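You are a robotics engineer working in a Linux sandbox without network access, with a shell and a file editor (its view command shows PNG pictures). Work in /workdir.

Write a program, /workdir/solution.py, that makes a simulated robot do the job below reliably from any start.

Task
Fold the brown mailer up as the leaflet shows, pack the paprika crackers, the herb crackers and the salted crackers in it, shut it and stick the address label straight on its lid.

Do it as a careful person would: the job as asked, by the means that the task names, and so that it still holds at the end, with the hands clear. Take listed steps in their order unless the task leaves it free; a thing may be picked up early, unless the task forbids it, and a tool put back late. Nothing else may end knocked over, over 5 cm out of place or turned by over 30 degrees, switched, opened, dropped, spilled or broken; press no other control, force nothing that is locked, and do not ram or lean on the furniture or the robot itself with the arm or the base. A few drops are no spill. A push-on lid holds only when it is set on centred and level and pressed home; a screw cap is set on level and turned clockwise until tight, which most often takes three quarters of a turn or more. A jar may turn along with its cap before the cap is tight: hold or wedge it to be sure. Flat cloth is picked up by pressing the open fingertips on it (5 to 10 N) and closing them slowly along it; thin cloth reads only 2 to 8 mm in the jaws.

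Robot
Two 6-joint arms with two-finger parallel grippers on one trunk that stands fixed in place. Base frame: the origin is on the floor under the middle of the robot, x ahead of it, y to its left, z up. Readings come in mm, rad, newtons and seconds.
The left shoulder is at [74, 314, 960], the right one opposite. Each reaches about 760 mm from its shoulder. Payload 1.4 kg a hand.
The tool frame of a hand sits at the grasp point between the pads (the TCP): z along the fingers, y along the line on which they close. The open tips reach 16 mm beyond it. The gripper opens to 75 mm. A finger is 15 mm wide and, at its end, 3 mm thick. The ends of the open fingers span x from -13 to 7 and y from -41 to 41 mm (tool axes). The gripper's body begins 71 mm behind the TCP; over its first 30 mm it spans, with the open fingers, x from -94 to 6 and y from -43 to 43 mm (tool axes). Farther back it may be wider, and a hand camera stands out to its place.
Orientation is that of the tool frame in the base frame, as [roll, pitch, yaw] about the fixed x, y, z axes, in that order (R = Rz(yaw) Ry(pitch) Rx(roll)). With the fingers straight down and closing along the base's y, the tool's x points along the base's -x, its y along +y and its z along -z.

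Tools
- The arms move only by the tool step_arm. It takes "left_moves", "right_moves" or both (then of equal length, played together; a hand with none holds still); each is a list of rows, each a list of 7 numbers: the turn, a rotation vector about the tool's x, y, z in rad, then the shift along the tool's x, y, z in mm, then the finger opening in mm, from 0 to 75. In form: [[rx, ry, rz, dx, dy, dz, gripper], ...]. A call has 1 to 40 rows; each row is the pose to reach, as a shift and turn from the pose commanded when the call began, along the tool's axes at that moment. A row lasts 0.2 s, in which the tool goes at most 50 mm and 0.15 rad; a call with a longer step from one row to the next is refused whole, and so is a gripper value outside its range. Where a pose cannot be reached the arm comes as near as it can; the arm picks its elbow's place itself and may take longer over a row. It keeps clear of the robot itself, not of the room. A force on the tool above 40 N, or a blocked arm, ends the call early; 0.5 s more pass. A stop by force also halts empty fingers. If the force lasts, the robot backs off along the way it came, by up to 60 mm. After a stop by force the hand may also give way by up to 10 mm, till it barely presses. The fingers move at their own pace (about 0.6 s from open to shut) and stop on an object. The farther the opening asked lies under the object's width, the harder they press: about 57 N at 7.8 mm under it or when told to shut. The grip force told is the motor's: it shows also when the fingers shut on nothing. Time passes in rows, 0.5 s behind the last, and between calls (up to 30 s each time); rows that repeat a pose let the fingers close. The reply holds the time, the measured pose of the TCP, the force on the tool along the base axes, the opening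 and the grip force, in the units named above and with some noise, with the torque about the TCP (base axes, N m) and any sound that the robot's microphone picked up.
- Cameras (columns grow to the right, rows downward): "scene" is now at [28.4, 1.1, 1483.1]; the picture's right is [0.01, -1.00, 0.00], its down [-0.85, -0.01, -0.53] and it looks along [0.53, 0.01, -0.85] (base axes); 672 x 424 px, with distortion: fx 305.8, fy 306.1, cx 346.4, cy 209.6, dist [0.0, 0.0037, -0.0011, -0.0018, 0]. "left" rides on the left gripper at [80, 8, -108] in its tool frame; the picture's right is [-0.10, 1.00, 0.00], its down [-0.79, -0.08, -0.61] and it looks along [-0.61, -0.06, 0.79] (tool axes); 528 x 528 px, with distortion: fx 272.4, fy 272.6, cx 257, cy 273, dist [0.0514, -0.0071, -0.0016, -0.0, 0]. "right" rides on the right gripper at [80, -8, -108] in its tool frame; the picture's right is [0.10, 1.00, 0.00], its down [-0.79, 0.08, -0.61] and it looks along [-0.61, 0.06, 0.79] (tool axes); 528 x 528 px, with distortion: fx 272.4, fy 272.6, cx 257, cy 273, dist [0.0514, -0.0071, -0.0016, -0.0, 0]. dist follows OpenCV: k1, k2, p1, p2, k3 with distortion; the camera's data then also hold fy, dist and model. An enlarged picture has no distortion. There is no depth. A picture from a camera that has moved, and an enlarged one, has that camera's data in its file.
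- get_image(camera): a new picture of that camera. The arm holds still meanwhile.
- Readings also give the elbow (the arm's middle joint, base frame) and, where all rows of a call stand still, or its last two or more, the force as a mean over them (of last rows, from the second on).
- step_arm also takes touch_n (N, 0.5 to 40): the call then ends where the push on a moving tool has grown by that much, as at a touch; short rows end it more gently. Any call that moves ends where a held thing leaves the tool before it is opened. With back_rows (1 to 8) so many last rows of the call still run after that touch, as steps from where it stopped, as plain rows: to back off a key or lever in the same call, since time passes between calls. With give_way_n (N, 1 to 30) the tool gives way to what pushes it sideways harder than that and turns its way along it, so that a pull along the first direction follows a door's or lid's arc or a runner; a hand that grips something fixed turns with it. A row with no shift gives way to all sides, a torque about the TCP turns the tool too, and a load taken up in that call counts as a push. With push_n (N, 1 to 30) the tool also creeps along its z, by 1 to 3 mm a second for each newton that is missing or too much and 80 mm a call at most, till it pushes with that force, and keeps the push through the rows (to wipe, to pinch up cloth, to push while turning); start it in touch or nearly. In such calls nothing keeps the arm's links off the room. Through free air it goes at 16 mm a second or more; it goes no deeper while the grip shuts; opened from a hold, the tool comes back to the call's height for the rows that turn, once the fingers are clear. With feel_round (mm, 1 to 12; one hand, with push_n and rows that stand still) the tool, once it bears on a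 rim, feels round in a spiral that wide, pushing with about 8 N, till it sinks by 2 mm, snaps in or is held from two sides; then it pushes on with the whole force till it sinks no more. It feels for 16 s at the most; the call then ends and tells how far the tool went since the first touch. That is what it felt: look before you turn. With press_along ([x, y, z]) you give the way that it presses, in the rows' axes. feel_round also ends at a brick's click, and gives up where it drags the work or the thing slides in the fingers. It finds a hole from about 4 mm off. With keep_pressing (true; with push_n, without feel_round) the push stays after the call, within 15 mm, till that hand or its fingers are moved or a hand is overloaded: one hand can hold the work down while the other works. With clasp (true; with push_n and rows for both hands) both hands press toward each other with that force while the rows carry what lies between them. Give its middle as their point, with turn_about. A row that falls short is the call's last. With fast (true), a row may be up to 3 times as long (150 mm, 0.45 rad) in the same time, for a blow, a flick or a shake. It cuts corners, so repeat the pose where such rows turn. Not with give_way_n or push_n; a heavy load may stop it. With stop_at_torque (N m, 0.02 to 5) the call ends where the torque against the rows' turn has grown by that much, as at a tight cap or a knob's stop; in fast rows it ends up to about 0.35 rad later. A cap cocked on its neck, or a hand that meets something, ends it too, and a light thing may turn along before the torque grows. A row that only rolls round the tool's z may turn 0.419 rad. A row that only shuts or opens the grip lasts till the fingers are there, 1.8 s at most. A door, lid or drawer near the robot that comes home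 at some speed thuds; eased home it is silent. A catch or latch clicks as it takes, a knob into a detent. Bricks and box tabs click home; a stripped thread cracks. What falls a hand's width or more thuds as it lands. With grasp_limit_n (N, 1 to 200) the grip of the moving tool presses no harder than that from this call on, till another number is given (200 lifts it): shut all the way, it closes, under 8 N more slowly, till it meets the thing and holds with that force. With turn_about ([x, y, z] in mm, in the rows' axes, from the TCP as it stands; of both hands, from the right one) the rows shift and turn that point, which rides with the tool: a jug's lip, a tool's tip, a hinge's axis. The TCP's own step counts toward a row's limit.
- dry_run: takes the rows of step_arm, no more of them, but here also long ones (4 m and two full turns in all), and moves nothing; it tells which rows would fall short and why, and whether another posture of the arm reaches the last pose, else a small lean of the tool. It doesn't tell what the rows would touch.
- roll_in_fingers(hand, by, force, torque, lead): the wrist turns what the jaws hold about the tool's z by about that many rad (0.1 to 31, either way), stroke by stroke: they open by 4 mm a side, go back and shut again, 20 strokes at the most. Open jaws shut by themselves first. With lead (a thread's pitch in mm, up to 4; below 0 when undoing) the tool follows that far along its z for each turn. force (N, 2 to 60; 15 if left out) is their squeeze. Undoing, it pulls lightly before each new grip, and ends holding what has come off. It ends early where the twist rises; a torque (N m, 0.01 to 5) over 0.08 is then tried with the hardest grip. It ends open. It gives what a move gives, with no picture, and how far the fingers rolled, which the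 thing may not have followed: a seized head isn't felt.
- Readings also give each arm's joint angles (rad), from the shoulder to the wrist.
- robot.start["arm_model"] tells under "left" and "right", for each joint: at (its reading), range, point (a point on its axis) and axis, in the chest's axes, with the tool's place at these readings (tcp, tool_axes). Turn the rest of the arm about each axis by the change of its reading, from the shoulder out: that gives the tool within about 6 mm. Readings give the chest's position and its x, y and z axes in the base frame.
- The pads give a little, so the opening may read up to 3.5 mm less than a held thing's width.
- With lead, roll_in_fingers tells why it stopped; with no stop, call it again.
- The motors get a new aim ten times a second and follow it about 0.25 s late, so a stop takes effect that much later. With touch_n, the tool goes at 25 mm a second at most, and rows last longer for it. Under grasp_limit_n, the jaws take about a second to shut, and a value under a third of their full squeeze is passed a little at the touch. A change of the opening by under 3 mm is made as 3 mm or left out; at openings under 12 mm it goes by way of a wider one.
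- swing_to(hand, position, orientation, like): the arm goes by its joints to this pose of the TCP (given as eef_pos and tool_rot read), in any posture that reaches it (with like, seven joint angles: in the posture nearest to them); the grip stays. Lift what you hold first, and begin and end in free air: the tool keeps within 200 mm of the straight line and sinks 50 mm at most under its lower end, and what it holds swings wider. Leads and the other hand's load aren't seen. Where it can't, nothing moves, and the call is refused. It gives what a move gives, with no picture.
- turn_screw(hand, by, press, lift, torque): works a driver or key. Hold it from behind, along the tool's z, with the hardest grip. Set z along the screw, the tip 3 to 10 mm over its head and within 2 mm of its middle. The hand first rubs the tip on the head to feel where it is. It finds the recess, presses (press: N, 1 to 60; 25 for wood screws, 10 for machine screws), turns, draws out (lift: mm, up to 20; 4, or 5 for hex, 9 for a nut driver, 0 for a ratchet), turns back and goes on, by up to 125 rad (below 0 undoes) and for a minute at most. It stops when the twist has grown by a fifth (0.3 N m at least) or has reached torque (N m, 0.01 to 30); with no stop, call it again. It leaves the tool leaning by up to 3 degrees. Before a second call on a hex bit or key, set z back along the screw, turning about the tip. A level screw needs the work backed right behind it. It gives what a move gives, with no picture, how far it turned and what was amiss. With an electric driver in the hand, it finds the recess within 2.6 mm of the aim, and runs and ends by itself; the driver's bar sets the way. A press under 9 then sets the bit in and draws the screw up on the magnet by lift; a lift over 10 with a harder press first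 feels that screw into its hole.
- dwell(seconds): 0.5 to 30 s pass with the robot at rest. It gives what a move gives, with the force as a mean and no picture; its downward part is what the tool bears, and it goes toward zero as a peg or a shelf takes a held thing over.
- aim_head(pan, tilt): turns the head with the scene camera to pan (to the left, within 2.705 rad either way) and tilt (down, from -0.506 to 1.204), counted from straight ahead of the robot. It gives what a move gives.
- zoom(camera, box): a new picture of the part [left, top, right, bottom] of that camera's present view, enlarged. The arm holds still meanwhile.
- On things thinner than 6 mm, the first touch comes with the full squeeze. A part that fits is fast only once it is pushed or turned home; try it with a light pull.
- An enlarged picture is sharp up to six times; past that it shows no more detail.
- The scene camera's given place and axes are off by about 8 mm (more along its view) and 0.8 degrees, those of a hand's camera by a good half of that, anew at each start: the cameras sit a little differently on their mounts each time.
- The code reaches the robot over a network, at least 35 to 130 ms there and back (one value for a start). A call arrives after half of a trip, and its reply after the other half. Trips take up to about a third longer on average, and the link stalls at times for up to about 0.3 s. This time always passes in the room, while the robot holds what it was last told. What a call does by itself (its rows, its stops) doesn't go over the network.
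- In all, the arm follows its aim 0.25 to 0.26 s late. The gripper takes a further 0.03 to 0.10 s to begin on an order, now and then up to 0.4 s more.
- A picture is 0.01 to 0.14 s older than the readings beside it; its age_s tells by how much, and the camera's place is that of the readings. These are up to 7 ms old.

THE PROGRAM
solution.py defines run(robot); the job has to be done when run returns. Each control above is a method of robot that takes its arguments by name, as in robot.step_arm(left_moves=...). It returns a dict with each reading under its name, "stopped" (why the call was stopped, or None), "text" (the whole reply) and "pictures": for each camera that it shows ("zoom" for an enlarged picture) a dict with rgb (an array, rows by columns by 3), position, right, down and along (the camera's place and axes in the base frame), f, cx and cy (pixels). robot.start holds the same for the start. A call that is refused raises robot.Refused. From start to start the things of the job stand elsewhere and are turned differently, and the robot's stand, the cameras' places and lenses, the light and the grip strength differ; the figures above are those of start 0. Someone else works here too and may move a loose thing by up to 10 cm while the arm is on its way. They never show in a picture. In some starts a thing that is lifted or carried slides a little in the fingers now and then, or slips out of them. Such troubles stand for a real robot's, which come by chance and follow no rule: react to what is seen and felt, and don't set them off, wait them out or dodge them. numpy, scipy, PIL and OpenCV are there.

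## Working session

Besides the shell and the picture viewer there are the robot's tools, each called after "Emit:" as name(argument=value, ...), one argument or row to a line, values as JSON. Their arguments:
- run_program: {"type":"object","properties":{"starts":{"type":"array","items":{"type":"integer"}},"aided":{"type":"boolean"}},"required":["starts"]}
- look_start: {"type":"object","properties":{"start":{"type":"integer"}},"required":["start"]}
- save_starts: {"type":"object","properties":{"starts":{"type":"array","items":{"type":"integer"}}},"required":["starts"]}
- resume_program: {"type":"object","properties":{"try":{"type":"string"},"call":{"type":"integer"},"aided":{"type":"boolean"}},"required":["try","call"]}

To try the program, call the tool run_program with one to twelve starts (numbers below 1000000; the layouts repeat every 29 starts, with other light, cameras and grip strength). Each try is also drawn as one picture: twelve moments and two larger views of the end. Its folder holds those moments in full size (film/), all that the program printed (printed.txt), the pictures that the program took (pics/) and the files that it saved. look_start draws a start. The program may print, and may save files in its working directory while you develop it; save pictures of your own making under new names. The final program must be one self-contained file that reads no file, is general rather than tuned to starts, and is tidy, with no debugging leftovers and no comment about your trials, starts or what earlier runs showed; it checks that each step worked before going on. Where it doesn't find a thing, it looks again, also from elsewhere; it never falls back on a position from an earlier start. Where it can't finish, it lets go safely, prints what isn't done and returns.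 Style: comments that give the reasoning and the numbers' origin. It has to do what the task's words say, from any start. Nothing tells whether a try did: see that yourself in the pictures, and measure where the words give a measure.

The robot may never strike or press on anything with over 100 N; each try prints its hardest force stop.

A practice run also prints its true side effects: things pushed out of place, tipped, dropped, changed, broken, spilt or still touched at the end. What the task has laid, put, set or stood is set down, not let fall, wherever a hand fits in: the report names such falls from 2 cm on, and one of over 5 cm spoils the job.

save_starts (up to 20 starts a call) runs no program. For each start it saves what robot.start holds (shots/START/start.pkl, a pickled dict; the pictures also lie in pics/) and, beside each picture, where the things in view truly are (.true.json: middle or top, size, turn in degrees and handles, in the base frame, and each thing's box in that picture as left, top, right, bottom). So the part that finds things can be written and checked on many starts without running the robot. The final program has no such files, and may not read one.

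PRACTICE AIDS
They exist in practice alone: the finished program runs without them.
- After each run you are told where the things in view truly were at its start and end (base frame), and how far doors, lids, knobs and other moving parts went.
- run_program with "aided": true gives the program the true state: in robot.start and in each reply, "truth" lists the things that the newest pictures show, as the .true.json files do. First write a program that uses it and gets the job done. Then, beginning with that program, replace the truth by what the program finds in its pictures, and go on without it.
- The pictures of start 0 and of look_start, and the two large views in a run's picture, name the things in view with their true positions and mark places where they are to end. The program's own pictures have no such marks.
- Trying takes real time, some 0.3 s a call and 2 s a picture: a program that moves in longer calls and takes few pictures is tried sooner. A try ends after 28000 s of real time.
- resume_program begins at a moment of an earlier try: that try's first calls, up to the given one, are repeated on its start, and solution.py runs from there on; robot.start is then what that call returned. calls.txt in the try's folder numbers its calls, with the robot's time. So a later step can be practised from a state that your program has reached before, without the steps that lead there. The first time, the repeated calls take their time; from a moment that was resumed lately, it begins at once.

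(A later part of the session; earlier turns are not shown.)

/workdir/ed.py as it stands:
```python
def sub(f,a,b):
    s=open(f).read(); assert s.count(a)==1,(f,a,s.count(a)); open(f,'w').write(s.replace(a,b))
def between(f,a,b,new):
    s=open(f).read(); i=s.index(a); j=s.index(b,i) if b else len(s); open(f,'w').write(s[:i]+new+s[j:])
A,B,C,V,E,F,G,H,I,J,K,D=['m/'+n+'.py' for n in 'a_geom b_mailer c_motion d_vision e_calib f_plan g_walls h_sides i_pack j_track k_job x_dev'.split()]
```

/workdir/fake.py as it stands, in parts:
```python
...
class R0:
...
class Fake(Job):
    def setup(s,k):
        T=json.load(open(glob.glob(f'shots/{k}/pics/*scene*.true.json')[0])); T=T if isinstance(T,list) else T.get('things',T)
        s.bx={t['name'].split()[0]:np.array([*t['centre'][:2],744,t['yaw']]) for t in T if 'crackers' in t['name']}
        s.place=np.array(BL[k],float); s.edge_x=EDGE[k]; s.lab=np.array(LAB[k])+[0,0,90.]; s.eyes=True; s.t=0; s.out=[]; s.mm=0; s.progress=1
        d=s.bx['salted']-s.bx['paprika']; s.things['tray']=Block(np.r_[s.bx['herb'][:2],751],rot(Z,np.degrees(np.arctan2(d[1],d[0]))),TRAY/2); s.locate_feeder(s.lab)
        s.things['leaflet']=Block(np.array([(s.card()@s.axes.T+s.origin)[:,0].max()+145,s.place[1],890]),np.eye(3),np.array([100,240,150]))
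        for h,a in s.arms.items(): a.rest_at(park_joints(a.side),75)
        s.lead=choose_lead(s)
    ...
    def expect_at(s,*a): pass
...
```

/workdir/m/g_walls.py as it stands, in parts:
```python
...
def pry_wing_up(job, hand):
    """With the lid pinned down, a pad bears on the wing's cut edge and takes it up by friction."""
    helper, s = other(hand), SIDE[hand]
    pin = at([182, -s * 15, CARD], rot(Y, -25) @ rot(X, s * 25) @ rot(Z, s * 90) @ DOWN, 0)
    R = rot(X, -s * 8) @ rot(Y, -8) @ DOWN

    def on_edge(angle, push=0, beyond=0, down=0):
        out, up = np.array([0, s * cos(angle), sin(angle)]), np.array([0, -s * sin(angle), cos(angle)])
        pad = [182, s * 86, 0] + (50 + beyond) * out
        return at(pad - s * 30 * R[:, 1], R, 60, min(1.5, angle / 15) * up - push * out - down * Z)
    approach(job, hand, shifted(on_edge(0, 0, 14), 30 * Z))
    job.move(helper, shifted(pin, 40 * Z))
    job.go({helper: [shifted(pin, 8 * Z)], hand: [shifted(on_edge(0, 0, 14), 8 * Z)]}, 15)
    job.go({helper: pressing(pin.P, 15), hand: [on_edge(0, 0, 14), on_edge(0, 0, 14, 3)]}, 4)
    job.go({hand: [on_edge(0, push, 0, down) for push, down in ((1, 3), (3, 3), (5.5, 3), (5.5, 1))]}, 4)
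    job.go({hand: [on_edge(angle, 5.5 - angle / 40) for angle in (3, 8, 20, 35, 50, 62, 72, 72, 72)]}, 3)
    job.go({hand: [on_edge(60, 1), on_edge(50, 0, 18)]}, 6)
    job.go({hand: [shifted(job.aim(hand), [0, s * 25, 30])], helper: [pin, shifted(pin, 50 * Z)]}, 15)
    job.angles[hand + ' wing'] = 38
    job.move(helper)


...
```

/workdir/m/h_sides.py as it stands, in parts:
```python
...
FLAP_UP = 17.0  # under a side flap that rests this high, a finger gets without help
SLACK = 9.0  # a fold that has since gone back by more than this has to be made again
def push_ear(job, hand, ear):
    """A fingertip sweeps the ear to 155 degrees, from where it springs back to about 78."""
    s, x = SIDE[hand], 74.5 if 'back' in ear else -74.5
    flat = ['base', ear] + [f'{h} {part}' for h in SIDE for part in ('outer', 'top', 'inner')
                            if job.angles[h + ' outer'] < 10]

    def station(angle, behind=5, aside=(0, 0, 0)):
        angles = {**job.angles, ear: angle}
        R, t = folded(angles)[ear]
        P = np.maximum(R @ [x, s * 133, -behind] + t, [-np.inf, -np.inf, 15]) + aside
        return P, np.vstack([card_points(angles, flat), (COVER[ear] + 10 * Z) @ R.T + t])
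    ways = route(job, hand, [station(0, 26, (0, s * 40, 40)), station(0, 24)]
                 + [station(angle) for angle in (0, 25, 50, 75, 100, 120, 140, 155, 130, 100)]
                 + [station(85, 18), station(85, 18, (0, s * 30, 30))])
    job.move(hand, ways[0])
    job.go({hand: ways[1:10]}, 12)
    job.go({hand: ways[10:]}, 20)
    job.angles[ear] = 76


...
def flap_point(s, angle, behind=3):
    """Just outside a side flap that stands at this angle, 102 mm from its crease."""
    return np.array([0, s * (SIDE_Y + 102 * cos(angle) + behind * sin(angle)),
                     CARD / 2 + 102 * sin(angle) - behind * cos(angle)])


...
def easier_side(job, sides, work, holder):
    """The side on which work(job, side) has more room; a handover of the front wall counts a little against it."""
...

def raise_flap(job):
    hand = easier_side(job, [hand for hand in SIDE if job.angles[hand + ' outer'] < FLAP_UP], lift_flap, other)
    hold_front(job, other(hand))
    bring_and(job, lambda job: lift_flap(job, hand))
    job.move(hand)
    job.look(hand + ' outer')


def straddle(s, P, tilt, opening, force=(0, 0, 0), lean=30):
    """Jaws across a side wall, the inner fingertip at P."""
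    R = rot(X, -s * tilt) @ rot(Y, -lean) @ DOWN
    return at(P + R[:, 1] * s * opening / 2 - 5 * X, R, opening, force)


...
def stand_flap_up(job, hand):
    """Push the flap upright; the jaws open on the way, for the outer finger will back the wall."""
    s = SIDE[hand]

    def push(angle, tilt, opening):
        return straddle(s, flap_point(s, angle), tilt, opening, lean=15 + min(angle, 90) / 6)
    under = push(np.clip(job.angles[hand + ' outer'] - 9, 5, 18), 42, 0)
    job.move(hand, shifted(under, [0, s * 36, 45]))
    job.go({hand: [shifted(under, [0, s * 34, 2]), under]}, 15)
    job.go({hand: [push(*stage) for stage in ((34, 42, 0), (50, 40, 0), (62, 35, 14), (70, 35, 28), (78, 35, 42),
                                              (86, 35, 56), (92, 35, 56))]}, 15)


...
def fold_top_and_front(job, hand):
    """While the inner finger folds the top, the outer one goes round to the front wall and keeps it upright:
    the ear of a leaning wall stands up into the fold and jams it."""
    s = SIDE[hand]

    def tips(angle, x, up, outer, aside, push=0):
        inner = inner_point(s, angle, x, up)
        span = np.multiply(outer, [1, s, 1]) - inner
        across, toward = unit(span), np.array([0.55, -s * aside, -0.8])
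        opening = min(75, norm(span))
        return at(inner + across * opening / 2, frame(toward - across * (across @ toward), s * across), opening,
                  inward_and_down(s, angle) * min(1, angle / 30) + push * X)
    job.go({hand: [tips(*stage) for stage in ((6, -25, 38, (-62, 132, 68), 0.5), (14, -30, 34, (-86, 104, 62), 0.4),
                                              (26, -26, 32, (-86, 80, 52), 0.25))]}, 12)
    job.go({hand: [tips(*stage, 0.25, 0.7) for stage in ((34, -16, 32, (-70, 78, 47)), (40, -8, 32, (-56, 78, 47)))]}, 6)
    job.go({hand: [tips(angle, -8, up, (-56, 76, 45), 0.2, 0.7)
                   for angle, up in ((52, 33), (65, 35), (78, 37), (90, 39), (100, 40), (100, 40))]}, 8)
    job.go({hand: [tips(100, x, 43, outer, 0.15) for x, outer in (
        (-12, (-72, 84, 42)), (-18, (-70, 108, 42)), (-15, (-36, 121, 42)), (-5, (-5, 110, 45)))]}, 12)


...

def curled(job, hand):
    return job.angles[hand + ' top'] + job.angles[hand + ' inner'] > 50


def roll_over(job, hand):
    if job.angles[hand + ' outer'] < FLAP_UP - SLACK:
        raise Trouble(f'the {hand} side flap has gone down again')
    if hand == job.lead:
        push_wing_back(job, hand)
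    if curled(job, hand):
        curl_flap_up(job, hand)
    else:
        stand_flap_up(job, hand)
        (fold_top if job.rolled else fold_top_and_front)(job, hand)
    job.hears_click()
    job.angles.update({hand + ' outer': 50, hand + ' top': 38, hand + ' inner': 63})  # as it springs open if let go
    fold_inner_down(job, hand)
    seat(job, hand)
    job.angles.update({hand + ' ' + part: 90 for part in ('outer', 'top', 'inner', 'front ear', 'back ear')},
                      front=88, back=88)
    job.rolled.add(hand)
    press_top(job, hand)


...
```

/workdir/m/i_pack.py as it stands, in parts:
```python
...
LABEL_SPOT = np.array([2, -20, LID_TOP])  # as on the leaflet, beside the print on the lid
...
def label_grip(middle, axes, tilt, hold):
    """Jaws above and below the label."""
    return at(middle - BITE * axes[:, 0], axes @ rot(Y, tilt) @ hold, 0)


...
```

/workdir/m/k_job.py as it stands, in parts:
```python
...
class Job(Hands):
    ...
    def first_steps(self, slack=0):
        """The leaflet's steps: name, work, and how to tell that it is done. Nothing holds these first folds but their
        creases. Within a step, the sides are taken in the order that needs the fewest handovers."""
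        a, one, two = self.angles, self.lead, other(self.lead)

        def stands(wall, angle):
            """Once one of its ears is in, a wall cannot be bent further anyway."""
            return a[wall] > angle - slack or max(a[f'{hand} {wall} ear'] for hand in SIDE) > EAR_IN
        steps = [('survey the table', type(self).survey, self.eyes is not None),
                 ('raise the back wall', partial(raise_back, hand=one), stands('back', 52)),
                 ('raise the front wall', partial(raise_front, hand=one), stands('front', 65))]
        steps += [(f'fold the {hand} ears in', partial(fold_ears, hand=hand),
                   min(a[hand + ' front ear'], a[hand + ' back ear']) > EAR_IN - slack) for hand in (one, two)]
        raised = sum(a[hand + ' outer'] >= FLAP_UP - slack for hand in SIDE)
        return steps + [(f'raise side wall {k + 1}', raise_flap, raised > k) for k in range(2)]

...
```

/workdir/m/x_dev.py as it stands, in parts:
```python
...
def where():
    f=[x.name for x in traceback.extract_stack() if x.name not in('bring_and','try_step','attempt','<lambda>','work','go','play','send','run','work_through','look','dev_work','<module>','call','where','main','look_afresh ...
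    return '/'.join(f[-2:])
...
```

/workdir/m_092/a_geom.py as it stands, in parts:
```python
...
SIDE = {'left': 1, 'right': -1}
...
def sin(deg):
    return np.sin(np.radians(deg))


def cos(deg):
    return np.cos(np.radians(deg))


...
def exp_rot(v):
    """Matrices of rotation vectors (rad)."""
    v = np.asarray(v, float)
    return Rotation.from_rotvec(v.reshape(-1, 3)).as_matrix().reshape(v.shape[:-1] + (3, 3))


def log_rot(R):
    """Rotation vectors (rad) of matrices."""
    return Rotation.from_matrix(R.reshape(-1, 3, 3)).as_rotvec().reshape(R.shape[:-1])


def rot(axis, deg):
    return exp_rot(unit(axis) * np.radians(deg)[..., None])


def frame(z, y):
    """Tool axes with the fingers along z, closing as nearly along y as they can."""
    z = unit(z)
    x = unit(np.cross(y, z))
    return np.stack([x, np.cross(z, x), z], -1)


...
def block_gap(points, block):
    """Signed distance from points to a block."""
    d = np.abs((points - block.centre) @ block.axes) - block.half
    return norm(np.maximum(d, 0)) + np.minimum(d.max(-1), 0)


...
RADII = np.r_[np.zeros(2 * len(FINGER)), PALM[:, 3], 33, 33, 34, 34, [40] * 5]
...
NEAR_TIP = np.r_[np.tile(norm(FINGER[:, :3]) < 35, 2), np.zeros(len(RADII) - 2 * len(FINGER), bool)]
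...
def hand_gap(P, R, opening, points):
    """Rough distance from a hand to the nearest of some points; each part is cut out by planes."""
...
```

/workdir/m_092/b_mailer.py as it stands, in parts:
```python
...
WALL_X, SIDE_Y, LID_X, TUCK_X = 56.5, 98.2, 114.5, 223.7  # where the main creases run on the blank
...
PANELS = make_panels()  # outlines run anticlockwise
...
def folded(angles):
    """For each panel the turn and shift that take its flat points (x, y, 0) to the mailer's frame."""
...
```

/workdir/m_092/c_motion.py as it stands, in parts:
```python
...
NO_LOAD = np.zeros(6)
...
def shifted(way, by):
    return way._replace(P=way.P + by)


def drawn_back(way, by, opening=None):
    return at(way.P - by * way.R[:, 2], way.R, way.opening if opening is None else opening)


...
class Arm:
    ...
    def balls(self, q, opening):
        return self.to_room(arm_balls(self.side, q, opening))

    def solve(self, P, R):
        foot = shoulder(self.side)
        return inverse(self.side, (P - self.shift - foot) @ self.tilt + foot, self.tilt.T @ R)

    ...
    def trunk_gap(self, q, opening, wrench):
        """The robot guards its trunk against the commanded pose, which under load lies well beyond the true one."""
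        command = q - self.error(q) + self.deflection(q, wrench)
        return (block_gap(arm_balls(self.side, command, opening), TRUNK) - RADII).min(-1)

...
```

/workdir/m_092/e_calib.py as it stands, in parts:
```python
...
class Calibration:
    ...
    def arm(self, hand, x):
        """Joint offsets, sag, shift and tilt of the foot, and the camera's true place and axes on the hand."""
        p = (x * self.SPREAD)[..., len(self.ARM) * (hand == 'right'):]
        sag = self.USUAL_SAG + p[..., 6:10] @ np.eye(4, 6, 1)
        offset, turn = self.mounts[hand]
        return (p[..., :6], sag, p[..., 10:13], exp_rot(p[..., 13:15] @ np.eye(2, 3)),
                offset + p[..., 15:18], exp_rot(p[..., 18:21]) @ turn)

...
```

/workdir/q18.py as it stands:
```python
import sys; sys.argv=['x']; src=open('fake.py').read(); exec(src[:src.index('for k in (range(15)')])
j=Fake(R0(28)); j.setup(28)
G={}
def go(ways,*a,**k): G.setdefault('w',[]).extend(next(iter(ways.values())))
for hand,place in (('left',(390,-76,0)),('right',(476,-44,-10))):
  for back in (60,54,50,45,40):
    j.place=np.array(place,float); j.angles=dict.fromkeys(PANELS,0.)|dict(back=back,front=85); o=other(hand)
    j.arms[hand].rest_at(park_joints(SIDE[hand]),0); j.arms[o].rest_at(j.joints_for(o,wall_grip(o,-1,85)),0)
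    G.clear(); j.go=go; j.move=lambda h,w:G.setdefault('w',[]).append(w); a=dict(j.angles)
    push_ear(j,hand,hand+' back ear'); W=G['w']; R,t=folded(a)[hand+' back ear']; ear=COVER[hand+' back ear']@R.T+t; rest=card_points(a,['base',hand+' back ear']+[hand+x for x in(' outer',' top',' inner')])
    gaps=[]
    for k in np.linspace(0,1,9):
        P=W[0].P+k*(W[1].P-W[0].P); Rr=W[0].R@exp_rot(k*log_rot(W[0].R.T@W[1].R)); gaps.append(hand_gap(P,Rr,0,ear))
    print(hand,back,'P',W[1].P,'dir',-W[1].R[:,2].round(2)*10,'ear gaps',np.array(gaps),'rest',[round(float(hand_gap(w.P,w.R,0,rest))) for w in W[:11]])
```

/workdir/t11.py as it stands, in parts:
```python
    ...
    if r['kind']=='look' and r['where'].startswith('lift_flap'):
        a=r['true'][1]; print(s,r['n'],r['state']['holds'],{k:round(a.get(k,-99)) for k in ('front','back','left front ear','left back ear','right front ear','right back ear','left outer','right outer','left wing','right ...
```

```bash
cd /workdir; cat > e5.py <<'E'
from ed import *
sub(H,'''    s, x = SIDE[hand], 74.5 if 'back' in ear else -74.5
''','''    s, end, wall = SIDE[hand], 1 if 'back' in ear else -1, job.angles[PANELS[ear].parent]
    x, astern = end * (WALL_X + max(18, 16 / sin(wall))), end * (20 + 14 * cos(wall)) / sin(wall)
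''')
sub(H,'''[station(0, 26, (0, s * 40, 40)), station(0, 24)]''','''[station(0, 5, (astern, s * 40, 40)), station(0, 5, (astern, 0, 0))]''')
E
python3 e5.py; python3 q18.py
cat > q19.py <<'E'
import sys; sys.argv=['x']; src=open('fake.py').read(); exec(src[:src.index('for k in (range(15)')])
def path(first):
    class J(Rehearsal):
        def __init__(s): s.w=[]
        def go(s,ways,*a,**k): s.w+=ways['left']
    j=J(); fold_top_and_front(j,'left'); return [straddle(1,flap_point(1,92),35,56,lean=30)]+j.w
def outer_gap(P,R,op,pts):
    loc=(pts-P)@R; return hand_gap(P,R,op,pts[loc[:,1]>0])
W=path(0)
for front in (72,67):
    a=dict.fromkeys(PANELS,0.)|{'front':front,'back':86,'left front ear':89,'left back ear':89,'left outer':89,'left top':4}
    fine={n:np.vstack([np.linspace(p,q,40) for p,q in zip(PANELS[n].outline,np.roll(PANELS[n].outline,-1,0))]) for n in PANELS}
    F=folded(a); pts={n:np.pad(fine[n],((0,0),(0,1)))@F[n][0].T+F[n][1] for n in ('front','left front ear','left outer')}
    for i in range(3):
        for k in (0.25,.5,.75,1):
            P=W[i].P+k*(W[i+1].P-W[i].P); R=W[i].R@exp_rot(k*log_rot(W[i].R.T@W[i+1].R)); op=W[i].opening+k*(W[i+1].opening-W[i].opening)
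            print(front,i,k,'outer tip',P+R[:,1]*op/2,'op %d'%op,{n:round(float(outer_gap(P,R,op,p)),1) for n,p in pts.items()})
E
python3 q19.py
```

```text
left 60 P [101.2 133.   15. ] dir [1.1 6.3 7.7] ear gaps [33.4 26.4 19.5 16.8 17.3 17.8 18.3 18.7 19.2] rest [47, 11, 27, 29, 25, 29, 17, 24, 14, 16, 24]
left 54 P [107.1 133.   15. ] dir [2.1 3.7 9.1] ear gaps [32.2 26.4 20.6 14.7 15.4 15.1 13.9 15.  13.7] rest [30, 16, 7, 11, 26, 29, 28, 24, 16, 10, 20]
left 50 P [111.6 133.   15. ] dir [1.4 7.8 6.2] ear gaps [37.9 30.9 24.  17.  16.2 16.  16.  16.3 16.6] rest [31, 18, 2, 8, 33, 32, 26, 27, 23, 14, 23]
left 45 P [118.3 133.   15. ] dir [1.4 7.8 6.2] ear gaps [39.9 33.  26.  19.4 19.7 19.9 19.8 19.6 19.4] rest [31, 13, 7, 13, 11, 27, 29, 26, 21, 16, 23]
left 40 P [126.6 133.   15. ] dir [-1.4  7.8  6.2] ear gaps [34.4 30.4 26.4 23.8 22.7 21.7 20.6 19.6 18.5] rest [29, 20, 12, 17, 34, 29, 27, 26, 22, 14, 25]
right 60 P [ 101.2 -133.    15. ] dir [-1.1 -6.3  7.7] ear gaps [27.9 21.1 20.1 19.2 18.2 17.3 16.3 15.4 14.4] rest [48, 17, 27, 29, 25, 29, 17, 28, 22, 15, 26]
right 54 P [ 107.1 -133.    15. ] dir [-1.4 -7.8  6.2] ear gaps [29.1 22.1 17.8 15.5 14.5 13.5 12.4 11.4 10.3] rest [38, 26, 2, 13, 17, 32, 26, 25, 16, 14, 15]
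right 50 P [ 111.6 -133.    15. ] dir [-1.4 -7.8  6.2] ear gaps [29.8 23.8 19.4 18.2 17.  15.8 14.5 13.3 12.1] rest [35, 25, 2, 8, 33, 29, 26, 27, 20, 16, 24]
right 45 P [ 118.3 -133.    15. ] dir [-1.4 -7.8  6.2] ear gaps [30.7 26.6 22.4 19.5 18.4 17.4 16.3 15.3 14.2] rest [32, 23, 7, 13, 11, 27, 30, 26, 21, 16, 23]
right 40 P [ 126.6 -133.    15. ] dir [-1.4 -7.8  6.2] ear gaps [34.4 30.4 26.4 23.8 22.7 21.7 20.6 19.6 18.5] rest [29, 20, 12, 17, 34, 29, 27, 25, 22, 16, 23]
72 0 0.25 outer tip [-19.3 141.6  69.7] op 57 {'front': 63.1, 'left front ear': 28.0, 'left outer': 25.9}
72 0 0.5 outer tip [-33.7 139.   68.6] op 58 {'front': 49.5, 'left front ear': 25.4, 'left outer': 22.7}
72 0 0.75 outer tip [-47.9 135.8  68. ] op 59 {'front': 36.7, 'left front ear': 22.1, 'left outer': 20.0}
72 0 1 outer tip [-62. 132.  68.] op 60 {'front': 26.4, 'left front ear': 21.3, 'left outer': 19.7}
72 1 0.25 outer tip [-68.4 125.5  66.1] op 61 {'front': 19.3, 'left front ear': 18.9, 'left outer': 18.5}
72 1 0.5 outer tip [-74.5 118.6  64.5] op 63 {'front': 15.3, 'left front ear': 17.4, 'left outer': 18.1}
72 1 0.75 outer tip [-80.4 111.5  63.1] op 64 {'front': 14.0, 'left front ear': 16.1, 'left outer': 18.7}
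72 1 1 outer tip [-86. 104.  62.] op 65 {'front': 12.7, 'left front ear': 14.8, 'left outer': 20.8}
72 2 0.25 outer tip [-86.3  98.1  59.5] op 67 {'front': 8.9, 'left front ear': 11.0, 'left outer': 19.7}
72 2 0.5 outer tip [-86.4  92.2  57. ] op 68 {'front': 9.0, 'left front ear': 9.0, 'left outer': 19.1}
72 2 0.75 outer tip [-86.3  86.1  54.5] op 69 {'front': 9.7, 'left front ear': 9.6, 'left outer': 20.5}
72 2 1 outer tip [-86.  80.  52.] op 71 {'front': 10.9, 'left front ear': 11.5, 'left outer': 21.9}
67 0 0.25 outer tip [-19.3 141.6  69.7] op 57 {'front': 64.9, 'left front ear': 28.5, 'left outer': 25.9}
67 0 0.5 outer tip [-33.7 139.   68.6] op 58 {'front': 50.3, 'left front ear': 25.5, 'left outer': 22.7}
67 0 0.75 outer tip [-47.9 135.8  68. ] op 59 {'front': 38.6, 'left front ear': 22.6, 'left outer': 20.0}
67 0 1 outer tip [-62. 132.  68.] op 60 {'front': 28.6, 'left front ear': 20.5, 'left outer': 19.7}
67 1 0.25 outer tip [-68.4 125.5  66.1] op 61 {'front': 21.5, 'left front ear': 18.8, 'left outer': 18.5}
67 1 0.5 outer tip [-74.5 118.6  64.5] op 63 {'front': 15.0, 'left front ear': 17.1, 'left outer': 18.1}
67 1 0.75 outer tip [-80.4 111.5  63.1] op 64 {'front': 13.6, 'left front ear': 15.7, 'left outer': 18.7}
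67 1 1 outer tip [-86. 104.  62.] op 65 {'front': 12.3, 'left front ear': 14.4, 'left outer': 20.8}
67 2 0.25 outer tip [-86.3  98.1  59.5] op 67 {'front': 8.4, 'left front ear': 10.5, 'left outer': 19.7}
67 2 0.5 outer tip [-86.4  92.2  57. ] op 68 {'front': 4.8, 'left front ear': 6.7, 'left outer': 19.1}
67 2 0.75 outer tip [-86.3  86.1  54.5] op 69 {'front': 5.9, 'left front ear': 5.8, 'left outer': 20.5}
67 2 1 outer tip [-86.  80.  52.] op 71 {'front': 6.3, 'left front ear': 7.7, 'left outer': 21.9}
```

```bash
cd /workdir; cat > e5.py <<'E'
from ed import *
sub(H,'''((6, -25, 38, (-62, 132, 68), 0.5), (14, -30, 34, (-86, 104, 62), 0.4),
                                              (26, -26, 32, (-86, 80, 52), 0.25))]}, 12)
''','''((6, -25, 38, (-62, 132, 68), 0.5), (14, -33, 34, (-94, 106, 62), 0.4),
                                              (26, -33, 32, (-94, 80, 49), 0.25))]}, 12)
    job.expect_at(hand, 12)  # or the finger has caught on the corner
''')
sub(H,"np.clip(job.angles[hand + ' outer'] - 9, 5, 18), 42, 0)","np.clip(job.angles[hand + ' outer'] - 9, 5, 10), 42, 0)  # the ears may have pressed it down")
sub(H,'''    if job.angles[hand + ' outer'] < FLAP_UP - SLACK:
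''','''    if not flap_up(job, hand, SLACK):
''')
sub(H,'''def curled(job, hand):
    return job.angles[hand + ' top'] + job.angles[hand + ' inner'] > 50


''','')
sub(H,'''def raise_flap(job):
    hand = easier_side(job, [hand for hand in SIDE if job.angles[hand + ' outer'] < FLAP_UP], lift_flap, other)''','''def curled(job, hand):
    return job.angles[hand + ' top'] + job.angles[hand + ' inner'] > 50


def flap_up(job, hand, slack=0):
    return job.angles[hand + ' outer'] >= FLAP_UP - slack or curled(job, hand)


def raise_flap(job):
    hand = easier_side(job, [hand for hand in SIDE if not flap_up(job, hand)], lift_flap, other)''')
sub(K,"sum(a[hand + ' outer'] >= FLAP_UP - slack for hand in SIDE)","sum(flap_up(self, hand, slack) for hand in SIDE)")
sub(G,"((1, 3), (3, 3), (5.5, 3), (5.5, 1))","((1, 3), (4, 3), (8, 3), (8, 1.5))")
sub(G,"on_edge(angle, 5.5 - angle / 40) for angle in (3, 8, 20, 35, 50, 62, 72, 72, 72)","on_edge(angle, 8 - angle / 14) for angle in (2, 4, 8, 20, 35, 50, 65, 80, 80, 80)")
sub(G,"[on_edge(60, 1), on_edge(50, 0, 18)]","[on_edge(62, 1), on_edge(50, 0, 18)]")
E
python3 e5.py; python3 q19.py | grep "^67 [12]"; cat > q20.py <<'E'
import sys; sys.argv=['x']; src=open('fake.py').read(); exec(src[:src.index('for k in (range(15)')])
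j=Fake(R0(27)); j.setup(27); arm=j.arms['right']
for cam in (-1,1):
  for swing in (-60,-45,-30,-15,0,20,40,60):
    hold=rot(Z,swing)@frame(X,cam*Z); o=[]
    for tilt in (30,40,50,60):
        g=label_grip(np.array([281,-518,815.]),rot(Z,6),tilt,hold); W=[g,drawn_back(g,45),shifted(g,[-5,0,90])]
        q,room=arm.solve(np.array([w.P for w in W]),g.R); B=arm.balls(q,[44]*3)
        o.append('%5.2f t%3d f%3d'%(room.min(),arm.trunk_gap(q,[44]*3,NO_LOAD).min(),(np.where(NEAR_TIP,99,block_gap(B,j.things['feeder']))-RADII).min()))
    g=label_grip(LABEL_SPOT,np.eye(3),30,hold); r=[]
    for pl in ((410,-64,-5),(410,-64,15),(420,-18,0)):
        q,room=arm.solve(np.r_[pl[:2],740]+rot(Z,pl[2])@g.P,rot(Z,pl[2])@g.R); r.append('%.2f'%room)
    print('%2d %3d'%(cam,swing),' | '.join(o),' lid',*r)
E
python3 q20.py
```

```text
67 1 0.25 outer tip [-70.2 126.2  66.1] op 62 {'front': 21.2, 'left front ear': 19.5, 'left outer': 19.3}
67 1 0.5 outer tip [-78.4 119.9  64.5] op 65 {'front': 16.8, 'left front ear': 18.9, 'left outer': 21.2}
67 1 0.75 outer tip [-86.3 113.1  63.1] op 67 {'front': 16.3, 'left front ear': 18.4, 'left outer': 23.4}
67 1 1 outer tip [-94. 106.  62.] op 70 {'front': 15.7, 'left front ear': 17.8, 'left outer': 26.9}
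67 2 0.25 outer tip [-94.3  99.6  58.7] op 71 {'front': 11.8, 'left front ear': 13.5, 'left outer': 26.0}
67 2 0.5 outer tip [-94.5  93.1  55.5] op 72 {'front': 12.0, 'left front ear': 12.0, 'left outer': 25.4}
67 2 0.75 outer tip [-94.3  86.6  52.2] op 72 {'front': 12.9, 'left front ear': 12.7, 'left outer': 25.8}
67 2 1 outer tip [-94.  80.  49.] op 73 {'front': 14.0, 'left front ear': 14.7, 'left outer': 26.9}
-1 -60 -1.18 t-40 f-10 | -0.84 t-29 f -5 | -0.46 t-17 f  0 | -0.15 t -5 f  3  lid -1.61 -0.06 -2.87
-1 -45 -2.63 t-35 f-12 | -1.68 t-19 f  3 | -0.28 t-11 f  5 | -0.15 t  0 f  6  lid -0.14 0.33 -0.38
-1 -30 -1.42 t-34 f  8 | -0.26 t-23 f 11 | -0.21 t-12 f 12 | -0.21 t -2 f 13  lid 0.43 0.46 0.42
-1 -15 -0.76 t-31 f 17 | -0.66 t-20 f 19 | -0.57 t -7 f 20 | -0.47 t  2 f 20  lid 0.49 0.65 0.51
-1   0 -0.99 t-28 f 25 | -1.06 t-21 f 26 | -0.91 t -5 f 26 | -0.75 t  4 f 27  lid 0.65 0.43 0.69
-1  20 -0.61 t-30 f 28 | -0.84 t-16 f 28 | -1.04 t -5 f 29 | -1.05 t  7 f 31  lid 0.41 0.24 0.54
-1  40 -0.30 t-52 f 20 | -0.54 t-22 f 20 | -0.75 t  0 f 21 | -0.95 t 10 f 22  lid 0.00 0.15 0.15
-1  60 -0.54 t-36 f  9 | -0.52 t-21 f 10 | -0.56 t -2 f 11 | -0.76 t 15 f 11  lid -0.26 0.36 -0.08
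 1 -60 -2.56 t-43 f -7 | -2.42 t-41 f-14 | -0.87 t -8 f 11 | -0.17 t  1 f 11  lid -0.43 -0.65 -0.63
 1 -45 -0.82 t-33 f 17 | -0.22 t-19 f 18 | -0.11 t -5 f 18 |  0.00 t  1 f 19  lid -0.59 -0.76 -0.66
 1 -30  0.04 t-30 f 24 |  0.08 t-18 f 25 |  0.16 t -5 f 25 |  0.25 t  5 f 27  lid -1.08 -0.14 -0.95
 1 -15  0.37 t-30 f 30 |  0.40 t-17 f 30 |  0.45 t -7 f 31 |  0.52 t 10 f 33  lid -0.50 0.16 -0.40
 1   0  0.49 t-27 f 25 |  0.66 t-14 f 26 |  0.75 t -4 f 26 |  0.70 t 12 f 27  lid -0.11 0.26 -0.06
 1  20  0.24 t-33 f 14 |  0.30 t-12 f 17 |  0.32 t  0 f 18 |  0.29 t 13 f 18  lid 0.12 0.21 0.17
 1  40 -0.26 t-18 f  2 | -0.18 t-13 f  6 | -0.14 t  1 f  7 | -0.13 t 16 f  8  lid -0.10 0.37 0.07
 1  60 -0.88 t  5 f-10 | -0.83 t 15 f -5 | -0.79 t 19 f  0 | -0.77 t 24 f  3  lid -0.07 0.34 0.06
```

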